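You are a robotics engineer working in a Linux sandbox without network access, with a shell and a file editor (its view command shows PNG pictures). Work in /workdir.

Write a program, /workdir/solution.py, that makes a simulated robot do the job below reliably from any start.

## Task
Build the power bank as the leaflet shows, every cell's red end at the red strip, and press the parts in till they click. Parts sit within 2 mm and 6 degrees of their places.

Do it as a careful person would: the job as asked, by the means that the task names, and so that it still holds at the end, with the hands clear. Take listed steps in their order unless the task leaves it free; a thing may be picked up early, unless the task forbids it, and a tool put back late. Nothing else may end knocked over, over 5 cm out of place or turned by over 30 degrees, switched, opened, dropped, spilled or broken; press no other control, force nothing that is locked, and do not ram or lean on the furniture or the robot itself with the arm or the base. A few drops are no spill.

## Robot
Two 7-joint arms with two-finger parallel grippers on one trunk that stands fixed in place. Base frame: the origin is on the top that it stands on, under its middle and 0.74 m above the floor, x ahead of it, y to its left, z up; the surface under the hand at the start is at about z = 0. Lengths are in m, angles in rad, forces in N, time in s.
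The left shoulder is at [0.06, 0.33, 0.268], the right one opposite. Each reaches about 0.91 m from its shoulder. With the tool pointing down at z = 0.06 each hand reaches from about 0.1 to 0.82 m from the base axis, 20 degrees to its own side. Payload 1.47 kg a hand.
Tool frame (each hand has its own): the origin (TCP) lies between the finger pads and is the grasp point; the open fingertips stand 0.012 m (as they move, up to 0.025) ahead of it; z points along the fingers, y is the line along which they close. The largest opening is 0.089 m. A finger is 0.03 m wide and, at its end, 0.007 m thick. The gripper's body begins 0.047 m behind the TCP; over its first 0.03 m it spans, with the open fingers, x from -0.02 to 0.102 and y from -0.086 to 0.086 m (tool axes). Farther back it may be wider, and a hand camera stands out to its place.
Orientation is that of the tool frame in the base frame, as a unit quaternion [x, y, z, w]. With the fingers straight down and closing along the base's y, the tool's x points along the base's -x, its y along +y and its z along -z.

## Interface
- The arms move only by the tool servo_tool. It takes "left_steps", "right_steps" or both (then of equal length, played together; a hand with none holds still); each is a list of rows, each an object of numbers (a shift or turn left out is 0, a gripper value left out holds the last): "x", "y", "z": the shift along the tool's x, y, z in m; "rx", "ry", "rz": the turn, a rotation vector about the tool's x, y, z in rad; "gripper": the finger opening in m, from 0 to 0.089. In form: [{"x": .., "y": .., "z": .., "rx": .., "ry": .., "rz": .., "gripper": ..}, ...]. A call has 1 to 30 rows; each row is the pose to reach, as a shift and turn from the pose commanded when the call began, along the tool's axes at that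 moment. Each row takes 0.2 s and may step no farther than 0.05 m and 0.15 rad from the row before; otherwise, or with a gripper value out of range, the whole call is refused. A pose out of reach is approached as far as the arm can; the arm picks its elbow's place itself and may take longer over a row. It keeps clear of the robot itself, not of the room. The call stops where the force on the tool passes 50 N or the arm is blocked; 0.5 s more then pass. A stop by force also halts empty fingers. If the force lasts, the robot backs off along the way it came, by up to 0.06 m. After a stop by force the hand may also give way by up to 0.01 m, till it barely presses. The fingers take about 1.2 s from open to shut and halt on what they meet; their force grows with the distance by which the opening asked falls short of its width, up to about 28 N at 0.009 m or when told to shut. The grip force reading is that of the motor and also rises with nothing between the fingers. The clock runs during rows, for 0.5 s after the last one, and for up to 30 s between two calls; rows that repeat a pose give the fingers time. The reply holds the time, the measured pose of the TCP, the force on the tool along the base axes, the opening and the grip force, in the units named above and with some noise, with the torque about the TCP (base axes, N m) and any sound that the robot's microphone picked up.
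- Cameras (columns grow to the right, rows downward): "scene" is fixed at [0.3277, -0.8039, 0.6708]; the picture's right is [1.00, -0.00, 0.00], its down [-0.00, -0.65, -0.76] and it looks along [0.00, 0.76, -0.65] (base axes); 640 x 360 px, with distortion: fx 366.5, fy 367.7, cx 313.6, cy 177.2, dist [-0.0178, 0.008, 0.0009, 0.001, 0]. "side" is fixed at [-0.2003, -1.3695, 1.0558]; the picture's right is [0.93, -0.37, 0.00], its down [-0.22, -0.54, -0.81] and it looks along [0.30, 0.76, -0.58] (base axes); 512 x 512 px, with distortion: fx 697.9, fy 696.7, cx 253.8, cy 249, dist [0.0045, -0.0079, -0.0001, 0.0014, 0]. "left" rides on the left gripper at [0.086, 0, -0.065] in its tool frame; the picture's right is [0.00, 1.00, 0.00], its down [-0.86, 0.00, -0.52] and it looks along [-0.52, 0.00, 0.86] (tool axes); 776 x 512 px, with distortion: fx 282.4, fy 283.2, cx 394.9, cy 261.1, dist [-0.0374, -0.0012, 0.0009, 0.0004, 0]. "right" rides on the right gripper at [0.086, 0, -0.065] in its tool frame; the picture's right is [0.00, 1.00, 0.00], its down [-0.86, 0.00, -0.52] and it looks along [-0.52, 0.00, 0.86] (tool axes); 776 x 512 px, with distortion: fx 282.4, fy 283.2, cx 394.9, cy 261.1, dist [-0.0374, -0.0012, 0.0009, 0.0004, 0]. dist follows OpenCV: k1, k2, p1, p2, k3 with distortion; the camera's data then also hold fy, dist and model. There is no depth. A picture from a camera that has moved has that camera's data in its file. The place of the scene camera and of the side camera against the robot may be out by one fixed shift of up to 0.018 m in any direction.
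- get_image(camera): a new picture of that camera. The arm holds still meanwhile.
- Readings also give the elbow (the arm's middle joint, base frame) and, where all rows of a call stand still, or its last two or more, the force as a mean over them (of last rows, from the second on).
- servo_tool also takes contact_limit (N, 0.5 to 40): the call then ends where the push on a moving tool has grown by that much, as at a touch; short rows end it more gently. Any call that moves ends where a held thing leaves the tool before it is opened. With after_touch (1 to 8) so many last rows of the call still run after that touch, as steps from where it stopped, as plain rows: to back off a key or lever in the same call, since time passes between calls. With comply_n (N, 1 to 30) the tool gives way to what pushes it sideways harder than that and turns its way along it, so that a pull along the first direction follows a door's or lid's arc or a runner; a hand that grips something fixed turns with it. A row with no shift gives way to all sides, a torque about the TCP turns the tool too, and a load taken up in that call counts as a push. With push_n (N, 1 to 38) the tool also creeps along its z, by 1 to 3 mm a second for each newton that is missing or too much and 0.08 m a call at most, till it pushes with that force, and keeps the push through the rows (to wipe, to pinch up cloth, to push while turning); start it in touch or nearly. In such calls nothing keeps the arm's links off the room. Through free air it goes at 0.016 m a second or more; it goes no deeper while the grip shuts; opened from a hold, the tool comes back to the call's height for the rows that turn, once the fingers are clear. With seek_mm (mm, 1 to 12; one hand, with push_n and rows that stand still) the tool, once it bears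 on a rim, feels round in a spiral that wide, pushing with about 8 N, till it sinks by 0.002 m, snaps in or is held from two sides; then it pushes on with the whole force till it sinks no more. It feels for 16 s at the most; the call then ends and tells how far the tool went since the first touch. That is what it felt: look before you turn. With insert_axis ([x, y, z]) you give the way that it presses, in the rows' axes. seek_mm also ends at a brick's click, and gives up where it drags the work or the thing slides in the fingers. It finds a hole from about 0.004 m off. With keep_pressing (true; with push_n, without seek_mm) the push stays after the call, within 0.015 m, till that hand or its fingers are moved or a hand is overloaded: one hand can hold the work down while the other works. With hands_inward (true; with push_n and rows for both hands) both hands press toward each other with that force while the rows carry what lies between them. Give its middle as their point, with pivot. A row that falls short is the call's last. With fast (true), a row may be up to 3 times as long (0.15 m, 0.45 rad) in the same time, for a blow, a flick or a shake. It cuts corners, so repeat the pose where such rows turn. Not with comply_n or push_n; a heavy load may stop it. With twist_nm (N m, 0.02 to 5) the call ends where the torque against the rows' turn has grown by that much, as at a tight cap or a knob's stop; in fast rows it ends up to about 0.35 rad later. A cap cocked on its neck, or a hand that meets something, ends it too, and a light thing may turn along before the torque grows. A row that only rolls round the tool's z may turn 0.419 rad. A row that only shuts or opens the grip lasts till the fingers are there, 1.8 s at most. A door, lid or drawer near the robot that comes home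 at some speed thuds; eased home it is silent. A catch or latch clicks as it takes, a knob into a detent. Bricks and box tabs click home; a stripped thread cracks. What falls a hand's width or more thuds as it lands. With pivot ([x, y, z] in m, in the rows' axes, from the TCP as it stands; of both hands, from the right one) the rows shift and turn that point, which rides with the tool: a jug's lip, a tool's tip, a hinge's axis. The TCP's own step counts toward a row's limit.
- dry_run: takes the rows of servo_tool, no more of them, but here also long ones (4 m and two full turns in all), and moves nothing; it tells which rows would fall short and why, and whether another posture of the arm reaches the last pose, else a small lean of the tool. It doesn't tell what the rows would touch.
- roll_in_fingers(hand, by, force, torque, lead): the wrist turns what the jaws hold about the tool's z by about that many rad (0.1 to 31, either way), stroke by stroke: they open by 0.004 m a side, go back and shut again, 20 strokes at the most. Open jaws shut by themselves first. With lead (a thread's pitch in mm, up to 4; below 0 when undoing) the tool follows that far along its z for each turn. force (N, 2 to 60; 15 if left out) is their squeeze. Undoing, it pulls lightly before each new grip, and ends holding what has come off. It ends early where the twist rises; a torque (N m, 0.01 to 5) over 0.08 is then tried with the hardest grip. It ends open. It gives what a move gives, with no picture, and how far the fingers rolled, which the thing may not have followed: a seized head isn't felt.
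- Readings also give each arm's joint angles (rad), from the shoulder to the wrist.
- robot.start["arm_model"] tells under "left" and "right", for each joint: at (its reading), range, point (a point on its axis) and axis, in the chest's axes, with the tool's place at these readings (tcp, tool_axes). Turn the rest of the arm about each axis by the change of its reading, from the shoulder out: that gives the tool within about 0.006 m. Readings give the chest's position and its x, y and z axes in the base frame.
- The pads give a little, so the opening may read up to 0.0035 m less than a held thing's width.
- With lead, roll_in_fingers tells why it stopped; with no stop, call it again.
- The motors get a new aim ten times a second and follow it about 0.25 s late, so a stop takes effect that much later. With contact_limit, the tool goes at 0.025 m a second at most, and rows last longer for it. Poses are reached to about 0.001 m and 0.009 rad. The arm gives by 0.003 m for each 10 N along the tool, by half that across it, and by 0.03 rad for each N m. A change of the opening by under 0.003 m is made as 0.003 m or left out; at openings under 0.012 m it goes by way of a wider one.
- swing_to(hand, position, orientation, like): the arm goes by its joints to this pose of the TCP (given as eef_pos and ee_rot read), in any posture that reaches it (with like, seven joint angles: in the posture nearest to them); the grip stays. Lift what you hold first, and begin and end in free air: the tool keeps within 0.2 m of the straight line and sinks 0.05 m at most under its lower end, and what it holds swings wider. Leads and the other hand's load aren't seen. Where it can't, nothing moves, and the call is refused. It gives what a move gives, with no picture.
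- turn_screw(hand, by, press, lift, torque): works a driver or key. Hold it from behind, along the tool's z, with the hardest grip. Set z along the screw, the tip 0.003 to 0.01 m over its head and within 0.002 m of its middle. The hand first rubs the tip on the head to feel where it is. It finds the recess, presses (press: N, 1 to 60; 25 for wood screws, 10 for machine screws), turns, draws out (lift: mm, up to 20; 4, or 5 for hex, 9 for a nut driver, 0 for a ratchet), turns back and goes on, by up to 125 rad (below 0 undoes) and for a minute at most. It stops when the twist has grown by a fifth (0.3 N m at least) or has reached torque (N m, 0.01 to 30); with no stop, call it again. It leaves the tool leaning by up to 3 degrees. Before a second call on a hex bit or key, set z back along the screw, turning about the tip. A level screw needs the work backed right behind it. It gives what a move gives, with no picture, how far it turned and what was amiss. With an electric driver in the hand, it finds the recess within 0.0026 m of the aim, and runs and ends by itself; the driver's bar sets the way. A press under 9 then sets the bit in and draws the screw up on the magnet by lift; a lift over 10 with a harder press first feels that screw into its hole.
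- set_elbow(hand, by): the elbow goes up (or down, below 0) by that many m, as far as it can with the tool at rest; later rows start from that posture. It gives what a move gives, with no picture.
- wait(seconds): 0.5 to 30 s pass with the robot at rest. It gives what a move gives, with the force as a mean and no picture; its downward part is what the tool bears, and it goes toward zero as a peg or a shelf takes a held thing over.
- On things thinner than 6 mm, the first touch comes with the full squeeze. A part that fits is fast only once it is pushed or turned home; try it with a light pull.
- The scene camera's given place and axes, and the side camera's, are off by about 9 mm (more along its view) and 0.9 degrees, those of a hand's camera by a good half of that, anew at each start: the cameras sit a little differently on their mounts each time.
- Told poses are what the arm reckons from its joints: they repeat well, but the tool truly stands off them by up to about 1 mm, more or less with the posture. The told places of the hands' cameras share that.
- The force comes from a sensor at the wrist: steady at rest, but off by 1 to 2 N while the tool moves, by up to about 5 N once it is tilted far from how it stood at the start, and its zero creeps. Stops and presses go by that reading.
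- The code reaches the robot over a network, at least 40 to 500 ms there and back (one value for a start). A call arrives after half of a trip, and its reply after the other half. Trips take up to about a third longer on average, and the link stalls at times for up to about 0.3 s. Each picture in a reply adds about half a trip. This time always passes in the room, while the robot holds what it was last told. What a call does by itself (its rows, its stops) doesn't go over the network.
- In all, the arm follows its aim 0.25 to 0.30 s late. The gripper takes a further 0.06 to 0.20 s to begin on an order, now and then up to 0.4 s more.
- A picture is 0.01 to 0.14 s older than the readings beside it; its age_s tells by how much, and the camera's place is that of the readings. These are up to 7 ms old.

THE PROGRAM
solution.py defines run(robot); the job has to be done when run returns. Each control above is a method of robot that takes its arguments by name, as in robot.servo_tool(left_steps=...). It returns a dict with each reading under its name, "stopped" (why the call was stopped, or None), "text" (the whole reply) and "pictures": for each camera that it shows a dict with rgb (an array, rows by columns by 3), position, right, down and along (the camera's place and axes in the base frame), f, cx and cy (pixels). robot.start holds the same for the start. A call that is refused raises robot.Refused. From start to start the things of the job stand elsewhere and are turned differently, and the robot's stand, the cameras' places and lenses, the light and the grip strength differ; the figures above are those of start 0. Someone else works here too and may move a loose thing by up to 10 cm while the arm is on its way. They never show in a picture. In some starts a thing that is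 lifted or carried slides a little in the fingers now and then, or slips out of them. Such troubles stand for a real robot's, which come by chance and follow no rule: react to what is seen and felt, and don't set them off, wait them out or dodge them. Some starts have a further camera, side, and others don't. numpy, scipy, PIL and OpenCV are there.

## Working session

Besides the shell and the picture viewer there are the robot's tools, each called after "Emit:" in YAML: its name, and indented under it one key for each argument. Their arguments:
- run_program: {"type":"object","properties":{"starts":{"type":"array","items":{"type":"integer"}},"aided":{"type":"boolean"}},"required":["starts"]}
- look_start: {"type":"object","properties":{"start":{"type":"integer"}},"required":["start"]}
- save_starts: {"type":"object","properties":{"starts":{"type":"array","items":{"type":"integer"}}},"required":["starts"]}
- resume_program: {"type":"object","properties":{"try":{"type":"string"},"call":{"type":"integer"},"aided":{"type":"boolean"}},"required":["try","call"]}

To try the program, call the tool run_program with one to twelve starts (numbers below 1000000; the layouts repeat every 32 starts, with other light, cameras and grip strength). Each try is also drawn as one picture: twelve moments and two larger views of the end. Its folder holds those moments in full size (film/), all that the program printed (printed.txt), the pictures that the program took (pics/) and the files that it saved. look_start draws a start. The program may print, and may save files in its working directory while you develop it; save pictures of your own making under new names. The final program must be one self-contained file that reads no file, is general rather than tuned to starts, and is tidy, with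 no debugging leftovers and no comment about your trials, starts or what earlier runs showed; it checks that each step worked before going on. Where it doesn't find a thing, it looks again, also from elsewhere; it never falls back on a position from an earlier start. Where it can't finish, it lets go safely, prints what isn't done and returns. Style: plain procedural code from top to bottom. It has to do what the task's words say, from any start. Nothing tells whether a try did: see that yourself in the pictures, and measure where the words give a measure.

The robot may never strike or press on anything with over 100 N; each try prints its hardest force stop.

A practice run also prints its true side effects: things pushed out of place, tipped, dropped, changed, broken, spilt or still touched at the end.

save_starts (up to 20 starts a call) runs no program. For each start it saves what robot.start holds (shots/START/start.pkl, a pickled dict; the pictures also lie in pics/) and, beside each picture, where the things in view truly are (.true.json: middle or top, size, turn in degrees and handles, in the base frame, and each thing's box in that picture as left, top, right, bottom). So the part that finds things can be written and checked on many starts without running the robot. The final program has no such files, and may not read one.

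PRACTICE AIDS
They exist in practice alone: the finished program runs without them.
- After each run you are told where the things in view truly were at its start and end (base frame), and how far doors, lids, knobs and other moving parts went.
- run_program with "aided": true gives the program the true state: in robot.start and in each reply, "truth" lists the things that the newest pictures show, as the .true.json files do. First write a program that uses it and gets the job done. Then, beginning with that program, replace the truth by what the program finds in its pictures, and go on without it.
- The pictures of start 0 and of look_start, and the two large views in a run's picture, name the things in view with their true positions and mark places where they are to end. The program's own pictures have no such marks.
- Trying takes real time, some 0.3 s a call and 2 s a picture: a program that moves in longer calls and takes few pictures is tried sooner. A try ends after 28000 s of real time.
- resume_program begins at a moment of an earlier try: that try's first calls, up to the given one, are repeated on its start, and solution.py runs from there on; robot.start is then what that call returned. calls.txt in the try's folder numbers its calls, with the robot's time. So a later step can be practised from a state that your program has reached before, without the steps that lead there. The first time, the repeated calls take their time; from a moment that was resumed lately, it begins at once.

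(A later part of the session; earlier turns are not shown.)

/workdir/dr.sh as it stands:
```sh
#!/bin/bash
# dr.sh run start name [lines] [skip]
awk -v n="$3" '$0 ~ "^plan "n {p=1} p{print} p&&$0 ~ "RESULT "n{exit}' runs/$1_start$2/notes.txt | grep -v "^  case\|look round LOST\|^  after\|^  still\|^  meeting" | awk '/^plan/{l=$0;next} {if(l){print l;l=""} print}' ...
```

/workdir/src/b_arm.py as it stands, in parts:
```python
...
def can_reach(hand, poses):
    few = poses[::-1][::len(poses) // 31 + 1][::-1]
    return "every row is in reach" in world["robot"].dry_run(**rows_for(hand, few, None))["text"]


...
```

View /workdir/v/m1.png

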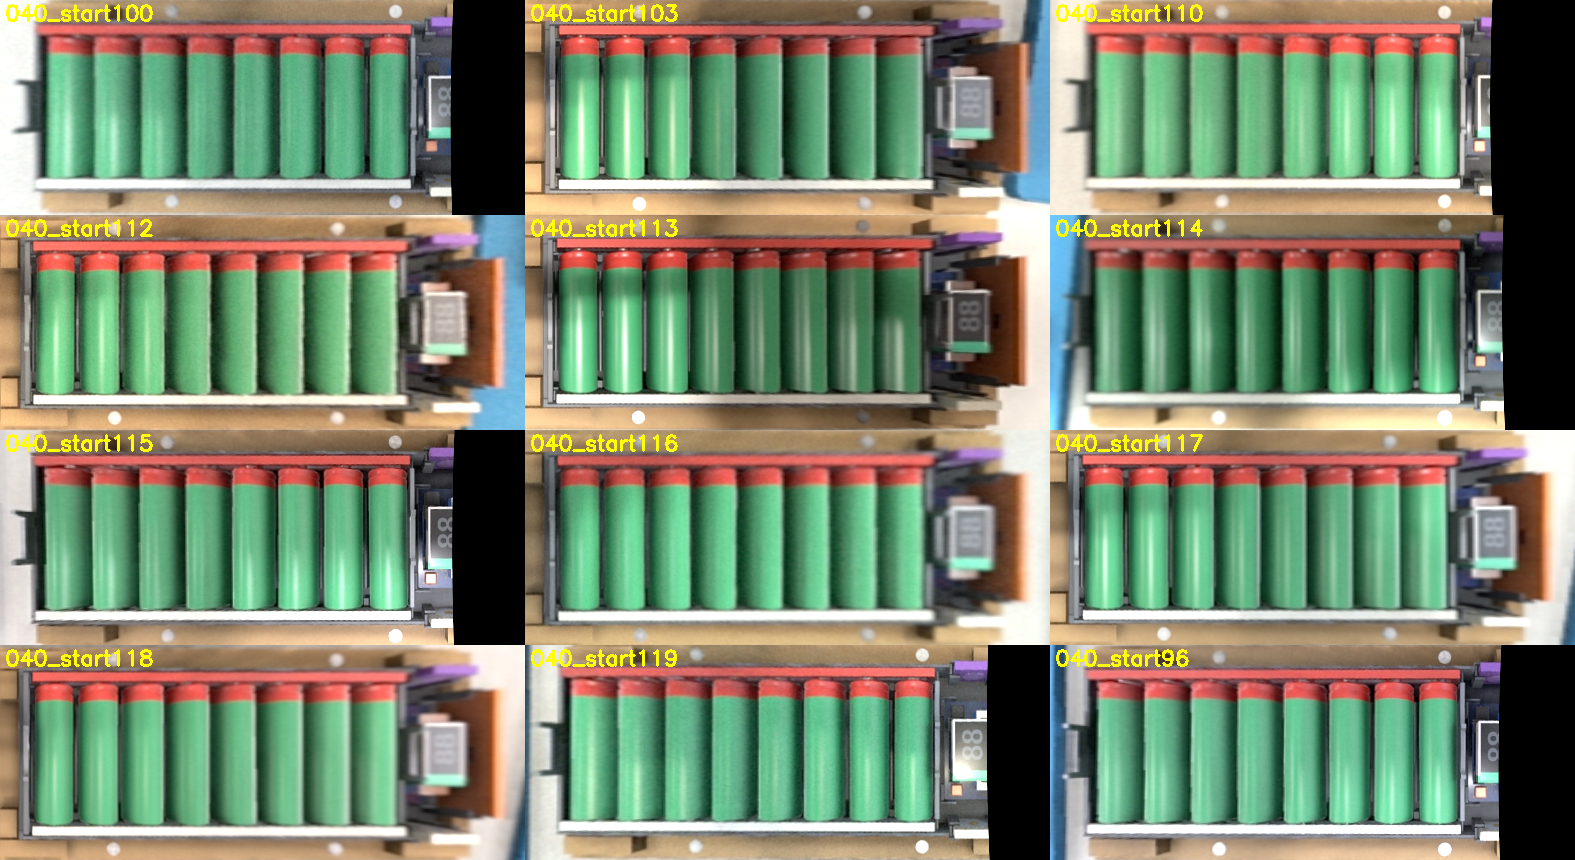

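Emit:
run_program:
  starts: [120,121,122,123,124,125,126,127]
  aided: true

```text
start 120: the program ran to its end; ended at 3001 s after 1598 calls; force stops 0; side effects: none; picture: runs/044_start120/film.png
truly, at the start (base frame, m): red contact strip middle [0.493, 0.593, 0.013], turned -97.0 degrees; white contact strip middle [0.454, 0.597, 0.013], turned -97.0 degrees; orange port plate middle [0.148, -0.124, 0.014], turned -106.0 degrees; white torch lens middle [0.17, -0.022, 0.014], turned -106.0 degrees; purple key panel middle [0.156, -0.071, 0.014], turned -106.0 degrees; green round cell middle [0.35, 0.729, 0.014], turned -97.0 degrees; green round cell middle [0.255, 0.728, 0.011], turned 60.0 degrees; green round cell middle [0.331, 0.68, 0.014], turned -106.0 degrees; green round cell middle [0.348, 0.592, 0.013], turned 84.0 degrees; green round cell middle [0.199, 0.593, 0.009], turned -12.0 degrees; green round cell middle [0.331, 0.56, 0.014], turned -97.0 degrees; green round cell middle [0.117, 0.443, 0.009], turned 75.0 degrees; green round cell middle [0.202, 0.328, 0.009], turned -102.0 degrees; blue socket board middle [0.199, 0.079, 0.02], turned -106.0 degrees; charge display middle [0.184, 0.027, 0.014], turned -106.0 degrees; yellow cell bar middle [0.232, -0.034, 0.016], turned -106.0 degrees
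truly, at the end (base frame, m): red contact strip middle [0.355, 0.297, 0.024], turned -90.0 degrees; white contact strip middle [0.285, 0.297, 0.024], turned -90.0 degrees; orange port plate middle [0.321, 0.174, 0.025], turned -91.0 degrees; white torch lens middle [0.283, 0.194, 0.025], turned 90.0 degrees; purple key panel middle [0.358, 0.193, 0.025], turned -90.0 degrees; green round cell middle [0.32, 0.266, 0.024], turned -90.0 degrees; green round cell middle [0.32, 0.287, 0.024], turned -90.0 degrees; green round cell middle [0.32, 0.308, 0.024], turned -90.0 degrees; green round cell middle [0.32, 0.33, 0.024], turned -90.0 degrees; green round cell middle [0.32, 0.351, 0.024], turned -90.0 degrees; green round cell middle [0.32, 0.373, 0.024], turned -90.0 degrees; green round cell middle [0.32, 0.223, 0.024], turned -90.0 degrees; green round cell middle [0.32, 0.244, 0.024], turned -90.0 degrees; charge display middle [0.32, 0.196, 0.028], turned -90.0 degrees; yellow cell bar middle [0.32, 0.299, 0.035], turned -90.0 degrees; orange power bank lid middle [0.323, -0.06, 0.025], turned -106.0 degrees
CAP

start 121: the program ran to its end; ended at 2173 s after 1308 calls; force stops 0; side effects: none; picture: runs/044_start121/film.png
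truly, at the start (base frame, m): red contact strip middle [0.364, 0.11, 0.013], turned -89.0 degrees; white contact strip middle [0.324, 0.109, 0.013], turned -89.0 degrees; orange port plate middle [0.27, -0.647, 0.014], turned -97.0 degrees; white torch lens middle [0.277, -0.542, 0.014], turned -97.0 degrees; purple key panel middle [0.27, -0.594, 0.014], turned -97.0 degrees; green round cell middle [0.12, 0.221, 0.011], turned -85.0 degrees; green round cell middle [0.205, 0.193, 0.014], turned 91.0 degrees; green round cell middle [0.088, 0.171, 0.009], turned -35.0 degrees; green round cell middle [0.206, 0.125, 0.014], turned -89.0 degrees; green round cell middle [0.123, 0.077, 0.011], turned -101.0 degrees; green round cell middle [0.206, 0.057, 0.014], turned -89.0 degrees; green round cell middle [0.217, -0.106, 0.009], turned -26.0 degrees; green round cell middle [0.259, -0.012, 0.013], turned -176.0 degrees; blue socket board middle [0.29, -0.438, 0.02], turned -97.0 degrees; charge display middle [0.283, -0.492, 0.014], turned -97.0 degrees; yellow cell bar middle [0.34, -0.545, 0.016], turned -97.0 degrees
truly, at the end (base frame, m): red contact strip middle [0.356, -0.202, 0.024], turned -90.0 degrees; white contact strip middle [0.285, -0.202, 0.024], turned -90.0 degrees; orange port plate middle [0.321, -0.325, 0.025], turned 90.0 degrees; white torch lens middle [0.282, -0.306, 0.025], turned -90.0 degrees; green round cell middle [0.32, -0.277, 0.024], turned -90.0 degrees; green round cell middle [0.32, -0.234, 0.024], turned -90.0 degrees; green round cell middle [0.32, -0.255, 0.024], turned -90.0 degrees; green round cell middle [0.32, -0.213, 0.024], turned -90.0 degrees; green round cell middle [0.32, -0.191, 0.024], turned -90.0 degrees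; green round cell middle [0.32, -0.17, 0.024], turned -90.0 degrees; green round cell middle [0.32, -0.127, 0.024], turned -90.0 degrees; green round cell middle [0.32, -0.148, 0.024], turned -90.0 degrees; blue socket board middle [0.32, -0.306, 0.021], turned -90.0 degrees; charge display middle [0.32, -0.304, 0.028], turned -90.0 degrees; yellow cell bar middle [0.32, -0.201, 0.035], turned -90.0 degrees; orange power bank lid middle [0.32, -0.22, 0.042], turned -90.0 degrees

start 122: the program ran to its end; ended at 3001 s after 1507 calls; force stops 0; side effects: pb cell1 is still touched; picture: runs/044_start122/film.png
truly, at the start (base frame, m): red contact strip middle [0.439, 0.277, 0.013], turned -90.0 degrees; white contact strip middle [0.399, 0.277, 0.013], turned -90.0 degrees; orange port plate middle [0.178, -0.401, 0.014], turned -100.0 degrees; white torch lens middle [0.189, -0.297, 0.014], turned -100.0 degrees; purple key panel middle [0.18, -0.348, 0.014], turned -100.0 degrees; green round cell middle [0.362, 0.499, 0.009], turned 72.0 degrees; green round cell middle [0.278, 0.397, 0.016], turned -48.0 degrees; green round cell middle [0.281, 0.328, 0.014], turned -90.0 degrees; green round cell middle [0.191, 0.344, 0.011], turned 81.0 degrees; green round cell middle [0.286, 0.277, 0.013], turned -88.0 degrees; green round cell middle [0.221, 0.218, 0.013], turned -3.0 degrees; green round cell middle [0.281, 0.192, 0.014], turned 90.0 degrees; green round cell middle [0.281, 0.158, 0.014], turned -90.0 degrees; blue socket board middle [0.207, -0.193, 0.02], turned -100.0 degrees; charge display middle [0.198, -0.247, 0.014], turned -100.0 degrees; yellow cell bar middle [0.252, -0.303, 0.016], turned -100.0 degrees
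truly, at the end (base frame, m): red contact strip middle [0.355, -0.002, 0.024], turned -90.0 degrees; white contact strip middle [0.285, -0.002, 0.024], turned -90.0 degrees; orange port plate middle [0.32, -0.125, 0.025], turned -90.0 degrees; white torch lens middle [0.282, -0.106, 0.025], turned -90.0 degrees; purple key panel middle [0.181, -0.349, 0.014], turned -100.0 degrees; green round cell middle [0.658, 0.549, 0.009], turned -148.0 degrees; green round cell middle [0.282, 0.406, 0.068], turned -48.0 degrees; green round cell middle [0.32, 0.009, 0.024], turned -90.0 degrees; green round cell middle [0.191, 0.344, 0.011], turned 81.0 degrees; green round cell middle [0.32, 0.03, 0.024], turned -90.0 degrees; green round cell middle [0.32, -0.013, 0.024], turned -90.0 degrees; green round cell middle [0.32, 0.051, 0.024], turned -90.0 degrees; green round cell middle [0.32, 0.073, 0.024], turned -91.0 degrees; blue socket board middle [0.32, -0.106, 0.021], turned -90.0 degrees; charge display middle [0.32, -0.104, 0.028], turned -90.0 degrees; yellow cell bar middle [0.252, -0.303, 0.016], turned -100.0 degrees
Not done key
CAP

start 123: the program crashed; ended at 663 s after 406 calls; force stops 0; side effects: none; picture: runs/044_start123/film.png
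truly, at the start (base frame, m): red contact strip middle [0.443, 0.08, 0.013], turned -90.0 degrees; white contact strip middle [0.403, 0.08, 0.013], turned -90.0 degrees; orange port plate middle [0.253, -0.678, 0.014], turned -79.0 degrees; white torch lens middle [0.226, -0.576, 0.014], turned -79.0 degrees; purple key panel middle [0.236, -0.627, 0.014], turned -79.0 degrees; green round cell middle [0.299, 0.207, 0.016], turned 136.0 degrees; green round cell middle [0.094, 0.167, 0.009], turned 154.0 degrees; green round cell middle [0.285, 0.131, 0.014], turned -90.0 degrees; green round cell middle [0.095, 0.044, 0.009], turned -101.0 degrees; green round cell middle [0.199, 0.052, 0.012], turned -87.0 degrees; green round cell middle [0.221, -0.004, 0.013], turned 1.0 degrees; green round cell middle [0.146, -0.2, 0.009], turned -153.0 degrees; green round cell middle [0.329, -0.022, 0.013], turned 153.0 degrees; blue socket board middle [0.206, -0.473, 0.02], turned -79.0 degrees; charge display middle [0.217, -0.527, 0.014], turned -79.0 degrees; yellow cell bar middle [0.287, -0.559, 0.016], turned -79.0 degrees
truly, at the end (base frame, m): red contact strip middle [0.355, -0.202, 0.024], turned -90.0 degrees; white contact strip middle [0.285, -0.202, 0.024], turned -90.0 degrees; orange port plate middle [0.32, -0.325, 0.025], turned -90.0 degrees; white torch lens middle [0.226, -0.576, 0.014], turned -79.0 degrees; purple key panel middle [0.236, -0.627, 0.014], turned -79.0 degrees; green round cell middle [0.3, 0.206, 0.016], turned 136.0 degrees; green round cell middle [0.094, 0.167, 0.009], turned 154.0 degrees; green round cell middle [0.285, 0.131, 0.014], turned -90.0 degrees; green round cell middle [0.095, 0.044, 0.009], turned -101.0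 degrees; green round cell middle [0.199, 0.054, 0.011], turned -88.0 degrees; green round cell middle [-0.024, -0.006, 0.009], turned -179.0 degrees; green round cell middle [0.146, -0.2, 0.009], turned -153.0 degrees; green round cell middle [0.328, -0.021, 0.013], turned 153.0 degrees; blue socket board middle [0.32, -0.306, 0.021], turned -90.0 degrees; charge display middle [0.32, -0.304, 0.028], turned -90.0 degrees; yellow cell bar middle [0.287, -0.559, 0.016], turned -79.0 degrees
Traceback (most recent call last):
  File "solution.py", line 1981, in run
    try: (droptest if robot.start.get('truth') else _run)(robot)
         ~~~~~~~~~~~~~~~~~~~~~~~~~~~~~~~~~~~~~~~~~~~~~~~~^^^^^^^
  File "solution.py", line 1971, in droptest
    seat=build_in(name)
  File "solution.py", line 1813, in build_in
    plan = prepare(name, seat)
  File "solution.py", line 1520, in prepare
    look_at_seat(plan)
    ~~~~~~~~~~~~^^^^^^
  File "solution.py", line 1453, in look_at_seat
    if any(travel(hand, spot, 0.089, plan["posture"]) for spot in spots):
       ~~~^^^^^^^^^^^^^^^^^^^^^^^^^^^^^^^^^^^^^^^^^^^^^^^^^^^^^^^^^^^^^^
  File "solution.py", line 1453, in <genexpr>
    if any(travel(hand, spot, 0.089, plan["posture"]) for spot in spots):
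           ~~~~~~^^^^^^^^^^^^^^^^^^^^^^^^^^^^^^^^^^^^
  File "solution.py", line 417, in travel
    park(other_hand(hand))
    ~~~~^^^^^^^^^^^^^^^^^^
  File "solution.py", line 409, in park
    if not can_reach(hand, arc(hand, rest)):
           ~~~~~~~~~^^^^^^^^^^^^^^^^^^^^^^^
  File "solution.py", line 301, in can_reach
    return "every row is in reach" in world["robot"].dry_run(**rows_for(hand, few, None))["text"]
                                      ~~~~~~~~~~~~~~~~~~~~~~^^^^^^^^^^^^^^^^^^^^^^^^^^^^^
Refused: the rows must be a list of 1 to 30 entries

start 124: the program ran to its end; ended at 3001 s after 1709 calls; force stops 2, the hardest at 74 N; side effects: pb ports is still touched; picture: runs/044_start124/film.png
truly, at the start (base frame, m): red contact strip middle [0.467, 0.082, 0.013], turned -98.0 degrees; white contact strip middle [0.428, 0.088, 0.013], turned -98.0 degrees; orange port plate middle [0.17, -0.605, 0.014], turned -109.0 degrees; white torch lens middle [0.198, -0.503, 0.014], turned -109.0 degrees; purple key panel middle [0.181, -0.552, 0.014], turned -109.0 degrees; green round cell middle [0.397, 0.171, 0.013], turned -8.0 degrees; green round cell middle [0.295, 0.219, 0.015], turned -59.0 degrees; green round cell middle [0.173, 0.129, 0.009], turned 18.0 degrees; green round cell middle [0.313, 0.121, 0.014], turned -98.0 degrees; green round cell middle [0.308, 0.087, 0.014], turned 82.0 degrees; green round cell middle [0.218, 0.055, 0.011], turned 92.0 degrees; green round cell middle [0.093, -0.145, 0.009], turned 4.0 degrees; green round cell middle [0.32, 0.002, 0.014], turned 93.0 degrees; blue socket board middle [0.232, -0.404, 0.02], turned -109.0 degrees; charge display middle [0.214, -0.456, 0.014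], turned -109.0 degrees; yellow cell bar middle [0.259, -0.519, 0.016], turned -109.0 degrees
truly, at the end (base frame, m): 
Not done display
CAP

start 125: the program ran to its end; ended at 1306 s after 802 calls; force stops 0; side effects: none; picture: runs/044_start125/film.png
truly, at the start (base frame, m): red contact strip middle [0.47, 0.075, 0.013], turned -89.0 degrees; white contact strip middle [0.43, 0.074, 0.013], turned -89.0 degrees; orange port plate middle [0.208, -0.607, 0.014], turned -107.0 degrees; white torch lens middle [0.231, -0.505, 0.014], turned -107.0 degrees; purple key panel middle [0.217, -0.554, 0.014], turned -107.0 degrees; green round cell middle [0.225, 0.319, 0.009], turned -120.0 degrees; green round cell middle [0.112, 0.179, 0.009], turned -101.0 degrees; green round cell middle [0.098, 0.096, 0.009], turned -179.0 degrees; green round cell middle [0.312, 0.088, 0.014], turned -89.0 degrees; green round cell middle [0.313, 0.054, 0.014], turned 91.0 degrees; green round cell middle [0.314, 0.02, 0.014], turned -89.0 degrees; green round cell middle [0.186, -0.061, 0.009], turned -108.0 degrees; green round cell middle [0.288, -0.04, 0.015], turned -28.0 degrees; blue socket board middle [0.261, -0.404, 0.02], turned -107.0 degrees; charge display middle [0.246, -0.457, 0.014], turned -107.0 degrees; yellow cell bar middle [0.293, -0.518, 0.016], turned -107.0 degrees
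truly, at the end (base frame, m): red contact strip middle [0.355, -0.202, 0.024], turned -90.0 degrees; white contact strip middle [0.285, -0.202, 0.024], turned -90.0 degrees; orange port plate middle [0.32, -0.326, 0.025], turned -90.0 degrees; white torch lens middle [0.283, -0.306, 0.025], turned -90.0 degrees; purple key panel middle [0.358, -0.306, 0.025], turned -90.0 degrees; green round cell middle [0.32, -0.256, 0.024], turned 90.0 degrees; green round cell middle [0.32, -0.277, 0.024], turned -90.0 degrees; green round cell middle [0.32, -0.17, 0.024], turned -90.0 degrees; green round cell middle [0.32, -0.234, 0.024], turned -90.0 degrees; green round cell middle [0.32, -0.213, 0.024], turned -90.0 degrees; green round cell middle [0.32, -0.191, 0.024], turned -90.0 degrees; green round cell middle [0.32, -0.127, 0.024], turned -90.0 degrees; green round cell middle [0.32, -0.149, 0.024], turned -90.0 degrees; blue socket board middle [0.32, -0.306, 0.021], turned -90.0 degrees; charge display middle [0.32, -0.304, 0.028], turned -90.0 degrees; yellow cell bar middle [0.32, -0.201, 0.035], turned -90.0 degrees

start 126: the program ran to its end; ended at 2195 s after 1309 calls; force stops 0; side effects: none; picture: runs/044_start126/film.png
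truly, at the start (base frame, m): red contact strip middle [0.474, 0.243, 0.013], turned -81.0 degrees; white contact strip middle [0.435, 0.236, 0.013], turned -81.0 degrees; orange port plate middle [0.188, -0.539, 0.014], turned -96.0 degrees; white torch lens middle [0.192, -0.434, 0.014], turned -96.0 degrees; purple key panel middle [0.186, -0.485, 0.014], turned -96.0 degrees; green round cell middle [0.185, 0.304, 0.009], turned 21.0 degrees; green round cell middle [0.284, 0.366, 0.013], turned 0.0 degrees; green round cell middle [0.31, 0.267, 0.014], turned -81.0 degrees; green round cell middle [0.315, 0.234, 0.014], turned -81.0 degrees; green round cell middle [0.161, 0.252, 0.009], turned -54.0 degrees; green round cell middle [0.242, 0.144, 0.011], turned -84.0 degrees; green round cell middle [0.153, -0.02, 0.009], turned -135.0 degrees; green round cell middle [0.391, 0.09, 0.013], turned -2.0 degrees; blue socket board middle [0.202, -0.329, 0.02], turned -96.0 degrees; charge display middle [0.197, -0.384, 0.014], turned -96.0 degrees; yellow cell bar middle [0.255, -0.435, 0.016], turned -96.0 degrees
truly, at the end (base frame, m): red contact strip middle [0.356, -0.102, 0.024], turned -90.0 degrees; white contact strip middle [0.285, -0.102, 0.024], turned -90.0 degrees; orange port plate middle [0.32, -0.225, 0.025], turned -90.0 degrees; white torch lens middle [0.283, -0.206, 0.025], turned -90.0 degrees; purple key panel middle [0.358, -0.206, 0.025], turned -90.0 degrees; green round cell middle [0.32, -0.177, 0.024], turned -90.0 degrees; green round cell middle [0.32, -0.134, 0.024], turned -90.0 degrees; green round cell middle [0.32, -0.113, 0.024], turned -90.0 degrees; green round cell middle [0.32, -0.091, 0.024], turned -90.0 degrees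; green round cell middle [0.32, -0.155, 0.024], turned -90.0 degrees; green round cell middle [0.32, -0.07, 0.024], turned -90.0 degrees; green round cell middle [0.32, -0.027, 0.024], turned -90.0 degrees; green round cell middle [0.32, -0.048, 0.024], turned -90.0 degrees; blue socket board middle [0.32, -0.206, 0.021], turned -90.0 degrees; charge display middle [0.32, -0.204, 0.028], turned -90.0 degrees; yellow cell bar middle [0.32, -0.101, 0.035], turned -90.0 degrees

start 127: the program ran to its end; ended at 1750 s after 993 calls; force stops 0; side effects: none; picture: runs/044_start127/film.png
truly, at the start (base frame, m): red contact strip middle [0.486, 0.315, 0.013], turned -81.0 degrees; white contact strip middle [0.447, 0.309, 0.013], turned -81.0 degrees; orange port plate middle [0.279, -0.44, 0.014], turned -81.0 degrees; white torch lens middle [0.255, -0.338, 0.014], turned -81.0 degrees; purple key panel middle [0.264, -0.389, 0.014], turned -81.0 degrees; green round cell middle [0.379, 0.531, 0.009], turned -97.0 degrees; green round cell middle [0.317, 0.374, 0.014], turned 99.0 degrees; green round cell middle [0.321, 0.31, 0.016], turned 45.0 degrees; green round cell middle [0.175, 0.317, 0.009], turned 13.0 degrees; green round cell middle [0.136, 0.165, 0.009], turned -42.0 degrees; green round cell middle [0.338, 0.24, 0.014], turned -81.0 degrees; green round cell middle [0.344, 0.206, 0.014], turned 99.0 degrees; green round cell middle [0.423, 0.229, 0.013], turned -6.0 degrees; blue socket board middle [0.238, -0.234, 0.02], turned -81.0 degrees; charge display middle [0.247, -0.288, 0.014], turned -81.0 degrees; yellow cell bar middle [0.317, -0.323, 0.016], turned -81.0 degrees
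truly, at the end (base frame, m): red contact strip middle [0.355, -0.002, 0.024], turned -90.0 degrees; white contact strip middle [0.285, -0.002, 0.024], turned -90.0 degrees; orange port plate middle [0.32, -0.125, 0.025], turned -90.0 degrees; white torch lens middle [0.282, -0.106, 0.025], turned -90.0 degrees; purple key panel middle [0.358, -0.106, 0.025], turned -90.0 degrees; green round cell middle [0.32, 0.073, 0.024], turned 90.0 degrees; green round cell middle [0.32, -0.034, 0.024], turned -90.0 degrees; green round cell middle [0.32, 0.03, 0.024], turned -90.0 degrees; green round cell middle [0.32, -0.077, 0.024], turned 90.0 degrees; green round cell middle [0.32, -0.055, 0.024], turned -90.0 degrees; green round cell middle [0.32, -0.012, 0.024], turned -90.0 degrees; green round cell middle [0.32, 0.009, 0.024], turned -90.0 degrees; green round cell middle [0.32, 0.052, 0.024], turned -90.0 degrees; blue socket board middle [0.32, -0.106, 0.021], turned -90.0 degrees; charge display middle [0.32, -0.104, 0.028], turned -90.0 degrees; yellow cell bar middle [0.32, -0.001, 0.035], turned -90.0 degrees
```

```bash
cd /workdir && sed -i 's#poses\[::-1\]\[::len(poses) // 31 + 1\]\[::-1\]#poses[::-1][::(len(poses) + 29) // 30][::-1]#' src/b_arm.py && grep -n "few =" src/b_arm.py && cat > res.sh <<'EOF'
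#!/bin/bash
for d in runs/$1_start*; do echo -n "${d#runs/}: "; awk '/^DROPPED/{d=d"D"} /the held thing left/{d=d"s"} /^plan/{n++} /MISSED/{d=d"m"} /  drag/{d=d"g"} /handover/{d=d"h"} /  placed/{d=d"p"} /^RESULT/{t=substr($NF,2); if(d!=""&&d!="p"||$(NF-3)!="True") printf "%s%s[%s %ds%s] ",$2,"",d,t-l,$(NF-3)=="True"?"":" FAIL"; l=t; d=""} /^CAP/{printf "CAP[%s]",d}' $d/notes.txt; echo; done
EOF
chmod +x res.sh; ./res.sh 044
```

```text
81:    few = poses[::-1][::(len(poses) + 29) // 30][::-1]
044_start120: white[sshp 315s] board[D 113s] display[Dhp 359s] plate[Dhp 278s] lens[Dhps 298s] cell[D 354s] cell[D 173s] bar[Dsgmmgsmp 543s] CAP[]
044_start121: board[Dpm 175s] display[Dhp 197s] plate[sDssmhps 472s] lens[D 144s] key[Dhp 220s] cell[ps 190s] cover[D 75s] 
044_start122: red[D 222s] white[Dhp 182s] board[D 92s] key[mm 1910s FAIL] cell[D 135s] CAP[g]
044_start123: display[Dp 144s] plate[Dhp 237s] 
044_start124: red[D 234s] board[Dsgp 276s] display[Dmmgmgmmgmgsgmgmmg 1310s FAIL] CAP[ppppppppppp]
044_start125: display[D 102s] cell[pmp 268s] cover[D 68s] 
044_start126: red[Dhp 304s] board[s 196s] display[D 155s] cell[D 89s] cell[s 93s] bar[Dmmghshs 613s] cover[Ds 144s] 
044_start127: board[D 137s] display[Dp 195s] bar[Dhp 294s] cover[sD 202s] 
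```

```bash
cd /workdir && ./dr.sh 044 122 key 70; grep -n "^ mv" runs/044_start122/log.txt | awk '$3>=0' | grep -c .
```

```text
plan key None
 loc s0.42 [ 323.3 -102.2 33.9] yaw -1 tilt 86 true [ 181., -349., 14.]), -100.0, 0) view 72
 loc s0.41 [295.5 -98.4 32.7] yaw -85 tilt 90 true [ 181., -349., 14.]), -100.0, 0) view 76
plan 454 t796 right cost 32.3 w4 room 18.2 gap 16 p-1 FETCH z-0.9 [ 180.5 -347.8 23. ] r122 tw1.3
 close 0.035 [ 180.6 -348.6 21.8] 80 s0.98 true [-0.3 -0.4 1.7] 0 tilt 0;
plan 464 t828 right cost 31.1 w4 room 18.2 gap 16 p-1 FETCH z-0.9 [ 180.5 -347.8 23. ] r122 tw1.3
 close 0.035 [ 180.7 -348.3 22.3] 79 s0.94 true [-0.6 -0.4 1.2] 1 tilt 0;
plan key None
 loc s0.41 [ 322.1 -102.9 38.4] yaw -103 tilt 90 true [ 181., -349., 14.]), -100.0, 0) view 92
 loc s0.36 [291.2 67.9 38.3] yaw -93 tilt 91 true [ 181., -349., 14.]), -100.0, 0) view 96
 loc s0.41 [ 295.6 -101.9 32.9] yaw -85 tilt 87 true [ 181., -349., 14.]), -100.0, 0) view 100
 loc s0.41 [290.1 -91.8 37.8] yaw 66 tilt 91 true [ 181., -349., 14.]), -100.0, 0) view 104
plan 549 t991 right cost 32.1 w4 room 18.2 gap 16 p-1 FETCH z-0.9 [ 182. -346.3 23. ] r123 tw1.3
 close 0.035 [ 181.5 -347.8 22.7] 79 s0.88 true [-1.3 0.2 0.8] 1 tilt 0;
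plan 560 t1027 right cost 30.9 w4 room 18.2 gap 16 p-1 FETCH z-0.9 [ 182. -346.3 23. ] r123 tw1.3
 close 0.035 [ 180.8 -348.3 21.9] 80 s0.94 true [-0.6 -0.3 1.6] 0 tilt 0;
plan key None
 loc s0.38 [361.7 -88.8 45.7] yaw 101 tilt 87 true [ 181., -349., 14.]), -100.0, 0) view 120
 loc s0.39 [287.6 67.3 14.6] yaw -88 tilt 0 true [ 181., -349., 14.]), -100.0, 0) view 124
 loc s0.59 [ 182.2 -345.7 16.8] yaw -94 tilt 12 true [ 181., -349., 14.]), -100.0, 0) view 128
 loc s0.67 [ 179.1 -346.9 13.9] yaw -95 tilt 146 true [ 181., -349., 14.]), -100.0, 0) view 132
plan 625 t1184 right cost 31.2 w4 room 0.5 gap 16 p-1 FETCH z-1.0 [ 183.8 -344.1 21.8] r126 tw1.6
 short [ 0.1 0.5 -0. ] False
 MISSED op 0.0
 loc s0.66 [ 179.4 -346.5 14.1] yaw -95 tilt 28 true [ 181., -349., 14.]), -100.0, 0) view 137
 close 0 [ 181.5 -346.7 22.4] -94 s0.79 true [ 2.5 -0.3 0.4] -6 tilt 0;
plan key None
 loc s0.42 [295.8 -97.7 32.7] yaw -179 tilt 90 true [ 181., -349., 14.]), -100.0, 0) view 149
 loc s0.42 [296. -99.3 33.1] yaw -87 tilt 89 true [ 181., -349., 14.]), -100.0, 0) view 153
plan key None
 loc s0.42 [ 323.7 -101.5 39.3] yaw -93 tilt 90 true [ 181., -349., 14.]), -100.0, 0) view 165
 loc s0.38 [279.1 76.7 24.8] yaw -88 tilt 0 true [ 181., -349., 14.]), -100.0, 0) view 169
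 loc s0.42 [ 293.8 -101.3 33.6] yaw -91 tilt 89 true [ 181., -349., 14.]), -100.0, 0) view 173
 loc s0.42 [ 320.7 -100.1 33.6] yaw -93 tilt 89 true [ 181., -349., 14.]), -100.0, 0) view 177
plan 809 t1534 right cost 32.0 w4 room 18.2 gap 16 p-1 FETCH z-0.9 [ 182. -346.3 23. ] r123 tw1.3
 close 0.035 [ 180.7 -348.4 22.2] 80 s0.92 true [-0.6 -0.4 1.3] 0 tilt 0;
plan 817 t1564 right cost 30.9 w4 room 18.2 gap 16 p-1 FETCH z-0.9 [ 182. -346.3 23. ] r123 tw1.3
 close 0.035 [ 181.4 -347.9 22.5] 80 s0.98 true [-1.2 0.2 1. ] 0 tilt 0;
plan key None
 loc s0.38 [361.4 -89.2 45.4] yaw 126 tilt 89 true [ 181., -349., 14.]), -100.0, 0) view 193
 loc s0.37 [287.4 95. 16.6] yaw -174 tilt 90 true [ 181., -349., 14.]), -100.0, 0) view 197
 loc s0.58 [ 179.8 -349.8 14.6] yaw -101 tilt 25 true [ 181., -349., 14.]), -100.0, 0) view 201
 loc s0.63 [ 179.1 -349. 15.1] yaw -112 tilt 30 true [ 181., -349., 14.]), -100.0, 0) view 205
plan 890 t1752 right cost 31.9 w4 room 0.1 gap 16 p-1 FETCH z-1.0 [ 181.7 -351. 23.3] r128 tw1.3
 short [-0.1 0.2 0.1] False
 MISSED op 0.0
 loc s0.61 [ 179. -346.7 13.7] yaw -118 tilt 48 true [ 181., -349., 14.]), -100.0, 0) view 211
plan 920 t1830 right cost 45.9 w4 room 0.1 gap 16 p1 FETCH z-0.7 [ 182.3 -340.7 20.3] r120 tw1.5
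 no reach 
plan 928 t1857 right cost 45.8 w4 room 0.2 gap 16 p-1 FETCH z-0.7 [ 182.3 -341.7 20.3] r120 tw1.5
 no reach 
plan 932 t1865 right cost 45.5 w4 room 0.4 gap 16 p-1 FETCH z-0.7 [ 183.3 -341.7 20.3] r121 tw-1.6
 no reach 
plan 940 t1892 right cost 45.5 w4 room 0.4 gap 16 p1 FETCH z-0.7 [ 183.3 -341.7 20.3] r121 tw-1.6
 no reach 
plan 952 t1914 right cost 67.2 w4 room -9.1 gap 16 p1 FETCH z-0.9 [ 183.3 -341.7 20.3] r122 tw-1.7
 no reach 
plan 960 t1944 right cost 67.2 w4 room -9.1 gap 16 p-1 FETCH z-0.9 [ 183.3 -341.7 20.3] r122 tw-1.7
 no reach 
plan 964 t1952 right cost 67.8 w4 room -9.2 gap 16 p-1 FETCH z-0.9 [ 183.3 -342.7 20.3] r122 tw1.5
 no reach 
plan 969 t1961 right cost 72.5 w4 room -10.5 gap 16 p-1 FETCH z-1.0 [ 183.3 -342.7 20.3] r122 tw-1.7
 no reach 
plan 978 t1990 right cost 72.5 w4 room -10.5 gap 16 p1 FETCH z-1.0 [ 183.3 -342.7 20.3] r122 tw-1.7
 no reach 
plan 988 t2020 left cost 77.4 w4 room -9.2 gap 16 p0 FETCH z-0.9 [ 183.3 -342.7 20.3] r687 tw-0.4
 no reach 
plan 992 t2022 left cost 80.5 w4 room -10.2 gap 16 p0 FETCH z-1.0 [ 181.3 -340.7 20.3] r685 tw-0.3
 no reach 
plan 1002 t2053 right cost 87.8 w4 room -13.9 gap 16 p-1 FETCH z-1.0 [ 183.3 -341.7 20.3] r122 tw1.5
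720
```

```bash
cd /workdir && ./dr.sh 044 124 display 75
```

```text
plan 336 t570 right cost 20.7 w28 room 17.3 gap 40 p-1 [ 215. -455.9 18. ] r201 tw1.9
 close 0.035 [ 213.7 -457. 17.6] -109 s0.98 true [-1.1 -0. 0.4] 0 tilt 0;
plan 343 t576 right cost 20.4 w28 room 15.9 gap 40 p-1 [ 213.7 -457. 17.6] r201 tw1.9
 short [-0.1 -0.2 0.4] False
DROPPED display u 0.3 [ 253.5 -431.6 94.4]
 loc s0.78 [ 234.6 -451.8 11.7] yaw 63 tilt 180 true [ 236., -452., 12.]), 65.0, 153) view 64
plan 378 t652 right cost 18.3 w18 room 2.7 gap 30 p1 FETCH z1.0 [ 236.6 -451.8 7.7] r225 tw-3.0
 short [-0.2 0. -0.2] False
 MISSED op 13.6
 loc s0.81 [ 235.1 -451. 12.2] yaw 61 tilt 158 true [ 236., -452., 12.]), 62.0, 154) view 69
plan 406 t716 right cost 18.4 w18 room 2.0 gap 30 p1 FETCH z1.0 [ 237.5 -452.4 8.5] r195 tw0.1
 short [-0.1 0.1 3.5] True
 MISSED op 29.7
 loc s0.81 [ 235. -451.1 12. ] yaw 62 tilt 158 true [ 236., -452., 12.]), 62.0, 154) view 74
plan 433 t779 right cost 19.3 w28 room 2.6 gap 40 p1 FETCH z1.0 [ 237.4 -453.5 8.3] r218 tw1.7
 drag [-9. 10.8 0. ] touch -0.7
 loc s0.83 [ 234.2 -447.9 11.9] yaw 61 tilt 161 true [ 235., -449., 11.]), 61.0, 159) view 79
plan 467 t856 right cost 19.3 w28 room 3.2 gap 40 p1 FETCH z1.0 [ 236.7 -450.1 8.2] r215 tw1.7
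 short [-0.1 0.3 0.6] False
!! 481 right the right forearm
 set down [ 204.9 -140.9 33.4]
 loc s0.63 [ 299.6 -113.2 24.9] yaw 91 tilt 90 None view 84
 loc s0.66 [ 307.4 -114.2 26.9] yaw -10 tilt 90 None view 88
plan 519 t964 right cost 18.7 w8 room 0.2 gap 20 p0 FETCH z0.0 [ 307.5 -110.2 26.9] r314 tw2.4
 short [-0.2 -0.3 -0.5] False
 MISSED op 0.0
 loc s0.63 [ 329.2 -113.9 21.3] yaw 47 tilt 89 None view 93
plan 543 t1009 right cost 31.6 w28 room -2.2 gap 36 p0 FETCH z0.0 [ 329.2 -109.9 21.4] r336 tw0.9
 drag [-12.6 29.4 0. ] touch -1.0
 loc s0.64 [ 335.3 -113.2 26.5] yaw -9 tilt 90 None view 98
plan 576 t1058 right cost 19.0 w8 room 0.0 gap 20 p0 FETCH z0.0 [ 335.3 -109.2 26.5] r367 tw2.5
 short [ 0.1 0.2 -0.4] False
 MISSED op 0.0
 loc s0.63 [ 326.9 -168.7 26.2] yaw 89 tilt 0 None view 103
 loc s0.65 [ 336.3 -211.7 23.8] yaw 91 tilt 0 None view 107
 close 0 [ 340.9 -212.6 20.9] 93 s0.28 ;
plan 613 t1132 right cost 16.6 w18 room -0.8 gap 30 p0 FETCH z-1.0 [ 336.3 -211.7 27.8] r301 tw-0.4
 short [ 0.3 0.3 -0.2] False
 MISSED op 0.0
 loc s0.62 [ 326.6 -254.5 20.7] yaw 91 tilt 0 None view 112
 close 0 [ 328.9 -257.2 24.6] 89 s0.28 ;
plan 641 t1185 right cost 26.5 w28 room -5.2 gap 40 p0 [ 326.6 -254.4 24.7] r278 tw1.3
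 drag [-8. -0.2 0. ] touch -8.2
 loc s0.65 [ 283.3 -314.5 19.1] yaw -173 tilt 0 None view 118
 loc s0.63 [ 283.2 -314.9 18.3] yaw -176 tilt 1 None view 122
 close 0 [ 281.2 -316.3 25.1] 176 s0.21 ;
plan 677 t1248 right cost 40.4 w28 room -5.5 gap 40 p1 FETCH z-1.0 [ 283.1 -314.9 22.3] r209 tw-3.1
 loc s0.63 [ 309.2 -283.8 44.3] yaw 10 tilt 90 None view 127
plan 700 t1306 right cost 14.5 w28 room 12.8 gap 40 p0 FETCH z0.0 [ 309.9 -287.8 44.3] r253 tw1.5
 short [ 0. 0.1 -0.4] False
 MISSED op 0.0
 loc s0.67 [ 352.3 -316.1 20.1] yaw -2 tilt 1 None view 132
 close 0 [ 349.6 -321.2 18.3] 8 s0.24 ;
plan 723 t1351 right cost 32.2 w28 room -2.8 gap 32 p0 FETCH z-1.0 [ 352.4 -316.1 24.1] r272 tw-0.1
 drag [ 40.1 -18.2 0. ] touch 4.4
 loc s0.63 [ 352.3 -315.3 19.9] yaw -3 tilt 0 None view 137
 close 0 [ 355.3 -321.5 19.8] -2 s0.24 ;
plan 746 t1395 right cost 32.9 w18 room -3.6 gap 30 p0 FETCH z-1.0 [ 352.3 -315.3 23.9] r291 tw1.6
 short [0.1 0.3 0.2] False
 set down [ 182.5 -112.4 30.6]
!! 755 right hardest press of base, trunk or arm so far: 51 N | stops so far: 2, the hardest at 52 N  4 (right hand): the for
 set down [ 419.6 -377. 31.7]
!! 757 right hardest press of base, trunk or arm so far: 51 N | stops so far: 2, the hardest at 52 N  3 (right hand): the hel
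 loc s0.65 [ 364.5 -322.3 22. ] yaw -179 tilt 6 None view 142
 loc s0.64 [ 361.8 -322.4 20.2] yaw -177 tilt 1 None view 146
 close 0 [ 360.3 -319.6 23.2] 177 s0.23 ;
plan 787 t1469 right cost 30.4 w28 room -3.5 gap 40 p0 FETCH z-1.0 [ 361.8 -322.4 24.2] r317 tw0.0
 drag [38. 1.7 0. ] touch 11.7
 loc s0.64 [ 361.5 -322.2 20.2] yaw -177 tilt 0 None view 151
 close 0 [ 362.6 -316.2 17.4] -172 s0.25 ;
plan 806 t1499 right cost 30.1 w18 room -3.4 gap 30 p0 FETCH z-1.0 [ 361.5 -322.2 24.2] r303 tw1.7
 loc s0.64 [ 361.4 -321.7 19.9] yaw -177 tilt 0 None view 156
 close 0 [ 362.4 -319.1 25.4] -174 s0.23 ;
plan 822 t1530 right cost 31.7 w18 room -3.6 gap 30 p1 FETCH z-1.0 [ 361.4 -321.7 23.9] r303 tw1.7
 loc s0.63 [ 363.6 -322.6 22. ] yaw 173 tilt 0 None view 161
```

```bash
cd /workdir && awk '$1=="mv" && $2>=468 && $2<=500' runs/044_start124/log.txt | sed 's/miss \[[^]]*\]//;s/hand out of reach, approached as far as the arm can//;s/  */ /g' | cut -c1-330; grep -A30 "^plan display call 467" runs/044_start124/notes.txt | head -14 | cut -c1-220; cat sw.py; grep -n "hardest" runs/044_start124/log.txt | head -3 | cut -c1-600
```

```text
 mv 469 r t858 at [ 242.1 -428.5 119. ] F [-0.2 0.2 -0.1] op 40.0 q -2.5 0.1 2.5 2.6 2.6 -0.9 2.5
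 mv 470 r t859 at [ 239.9 -441.5 81. ] F [-0.2 0.1 0. ] op 40.0 q -2.5 -0.0 2.4 2.6 2.6 -0.7 2.4
 mv 471 r t862 at [ 233.4 -454.1 39.2] F [-0.3 0.3 -0.1] op 40.0 {'contact_limit': 4} q -2.5 -0.2 2.4 2.7 2.7 -0.5 2.3
 mv 472 r t863 at [ 233.5 -454.5 38.3] F [0. 0.4 0. ] op 28.1 q -2.5 -0.2 2.4 2.6 2.7 -0.5 2.3
 mv 473 r t865 at [ 233.8 -453.8 69.1] F [-0.4 0.2 -0.3] op 28.1 q -2.5 -0.0 2.4 2.7 2.7 -0.6 2.4
 mv 474 r t866 at [ 233.2 -455.3 89.6] F [-0.4 0.4 0. ] op 28.1 q -2.4 0.1 2.3 2.7 2.6 -0.7 2.4
 mv 478 r t868 at [ 233.1 -454.4 172.9] F [-0.3 0.3 -0.3] op 28.1 q -2.5 0.3 2.5 2.6 2.5 -1.1 2.4
 mv 479 r t875 at [ 387.9 -325.8 159.3] F [-0.2 0. -0.4] op 28.1 q -1.9 1.1 2.1 2.7 2.0 -0.8 0.5
 mv 480 r t882 at [399.3 -61.8 144.6] F [-0.5 -0.3 -0.4] op 28.1 the right forearm leant on something, up to 9 N q -1.2 2.0 1.6 2.3 2.2 -0.6 -2.7
 mv 481 r t883 at [402.5 -57.9 142.7] F [-0.7 -0.1 -0.4] op 28.1 STOP the right forearm leant on something, up to 52 N | hardest press of base, trunk or arm so far: 51 N | stops so far: 1 q -1.2 2.0 1.6 2.2 2.2 -0.6 -2.8
 mv 483 r t889 at [ 204.9 -140.9 89.7] F [-0.3 0.5 -0.2] op 28.1 hardest press of base, trunk or arm so far: 51 N | stops so far: 1 q -0.1 0.9 1.5 2.4 2.3 -1.2 -2.3
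 mv 484 r t890 at [ 204.7 -141.1 68.2] F [-0.2 0.3 -0.2] op 28.1 hardest press of base, trunk or arm so far: 51 N | stops so far: 1 q -0.1 0.9 1.4 2.4 2.3 -1.2 -2.3
 mv 485 r t892 at [ 204.8 -140.7 40.5] F [-0.2 0.2 -0.2] op 28.1 {'contact_limit': 3} hardest press of base, trunk or arm so far: 51 N | stops so far: 1 q -0.0 0.9 1.3 2.4 2.2 -1.2 -2.2
 mv 486 r t895 at [ 205.1 -141. 33.7] F [-0.3 0.2 0.2] op 28.1 {'contact_limit': 2} STOP hardest press of base, trunk or arm so far: 51 N | stops so far: 1 q -0.0 0.9 1.3 2.4 2.2 -1.1 -2.2
 mv 487 r t896 at [ 205.1 -141. 33.6] F [-0.2 0.2 -0.1] op 40.0 hardest press of base, trunk or arm so far: 51 N | stops so far: 1 q -0.0 0.9 1.3 2.4 2.2 -1.1 -2.2
 mv 488 r t898 at [ 209.9 -130.9 67.3] F [-0.4 0.2 -0.2] op 40.0 hardest press of base, trunk or arm so far: 51 N | stops so far: 1 q -0.1 0.9 1.4 2.3 2.3 -1.2 -2.3
 mv 489 r t899 at [ 209.4 -130.2 110.5] F [-0.3 0.2 0. ] op 40.0 hardest press of base, trunk or arm so far: 51 N | stops so far: 1 q -0.1 0.9 1.5 2.3 2.4 -1.3 -2.3
 mv 491 r t906 at [ 244.9 -146.5 119.6] F [-0.1 0. -0.5] op 88.8 hardest press of base, trunk or arm so far: 51 N | stops so far: 1 q -0.8 0.3 1.8 2.4 2.7 -0.8 -0.3
 mv 494 r t910 at [ 247.6 -131.8 119.3] F [-0.2 0.1 -0.5] op 88.8 hardest press of base, trunk or arm so far: 51 N | stops so far: 1 q -0.5 0.8 1.8 2.5 2.3 -1.1 -1.3
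 mv 496 r t915 at [ 367.4 -587.2 301.7] F [-0.1 -0.1 -0.5] op 88.8 hardest press of base, trunk or arm so far: 51 N | stops so far: 1 q -2.0 0.9 2.1 2.1 2.0 -1.3 -2.1
 mv 499 r t925 at [202.3 -97.7 119.7] F [-0.1 0. -0.4] op 88.8 hardest press of base, trunk or arm so far: 51 N | stops so far: 1 q 0.4 -0.7 0.7 2.8 0.5 0.9 -1.2
plan display call 467 t856 right cost 19.3 w28 room 3.2 gap 40 p1 FETCH z1.0 [ 236.7 -450.1    8.2] r215 tw1.7 lean -0.33 -0.06
  short [-0.1  0.3  0.6] False
  meeting [array([ 0.5,  0.7,  0.1, -0.3,  1.2, -1. ]), array([ 0.5, -0.7,  0.2,  0.3, -1.2, -1. ])]
!! 481 right the right forearm leant on something, up to 52 N | hardest press of base, trunk or arm so far: 51 N | stops so far: 1 stopped in row 3 (right hand): the arm was blocked (forearm on something outside); the co
  set down [ 204.9 -140.9   33.4]
  look round LOST [ 208.3 -136.5    3.6]
  located display s0.63 [ 299.6 -113.2   24.9] yaw 91 tilt 90 None view 84
  located display s0.66 [ 307.4 -114.2   26.9] yaw -10 tilt 90 None view 88
plan display call 516 t957 right cost 18.7 w8 room 0.2 gap 20 p0 FETCH z0.0 [ 307.5 -110.2   26.9] r314 tw2.4 lean -0.01 -0.01
  still there [0. 0. 0.] 0.45
plan display call 519 t964 right cost 18.7 w8 room 0.2 gap 20 p0 FETCH z0.0 [ 307.5 -110.2   26.9] r314 tw2.4 lean -0.01 -0.01
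  short [-0.2 -0.3 -0.5] False
  MISSED op 0.0
  look round LOST [ 307.5 -110.2   26.9]
from off import *
# sw.py cols half k run:view:x,y,z ...   crops round a base point
cols,half,k=int(sys.argv[1]),int(sys.argv[2]),float(sys.argv[3]);ims=[];lab=[]
for a in sys.argv[4:]:
    r,ns,w=a.split(':');V=loadrun(glob.glob('runs/%s'%r.replace('_','_start'))[0])
    for n in (range(*map(int,ns.split('-'))) if '-' in ns else [int(ns)]):
        v=V[n];im,_=crop(v,pose(np.array(eval(w))*MM),half,k,255);ims.append(im);lab.append('%s %d'%(r,n))
cv2.imwrite('v/m1.png',mont(ims,cols,1,lab))
524: mv 481 r t883 at [402.5 -57.9 142.7] miss [ -2.8 -35.1  -0.  -80.9 149.8 -72.4] F [-0.7 -0.1 -0.4] op 28.1  STOP the right forearm leant on something, up to 52 N | hardest press of base, trunk or arm so far: 51 N | stops so far: 1 q -1.2 2.0 1.6 2.2 2.2 -0.6 -2.8
525:!! 481 right the right forearm leant on something, up to 52 N | hardest press of base, trunk or arm so far: 51 N | stops so far: 1 stopped in row 3 (right hand): the arm was blocked (forearm on something outside); the commanded pose is now the measured one
527: mv 483 r t889 at [ 204.9 -140.9   89.7] miss [ 0.  -0.   0.3 -0.5  5.5 -1.5] F [-0.3  0.5 -0.2] op 28.1   hardest press of base, trunk or arm so far: 51 N | stops so far: 1 q -0.1 0.9 1.5 2.4 2.3 -1.2 -2.3
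```

```bash
cd /workdir && export OMP_NUM_THREADS=1; grep -l leant runs/0[34]*/log.txt; for f in runs/0[34]*/log.txt; do awk -v f=$f '$1=="mv"{for(i=1;i<=NF;i++) if($i=="q"){q=$(i+2); if(q>m){m=q;l=$0}}} END{if(m>1.55) print f,m,substr(l,1,50)}' $f; done; python3 sw.py 4 40 4 044_124:84-88:208,-137,4 044_124:64-68:235,-452,12 044_124:88-92:307,-114,26
```

```text
runs/039_start71/log.txt
runs/044_start124/log.txt
runs/044_start124/log.txt 2.0  mv 480 r t882 at [399.3 -61.8 144.6] miss [ 0.3 -
```

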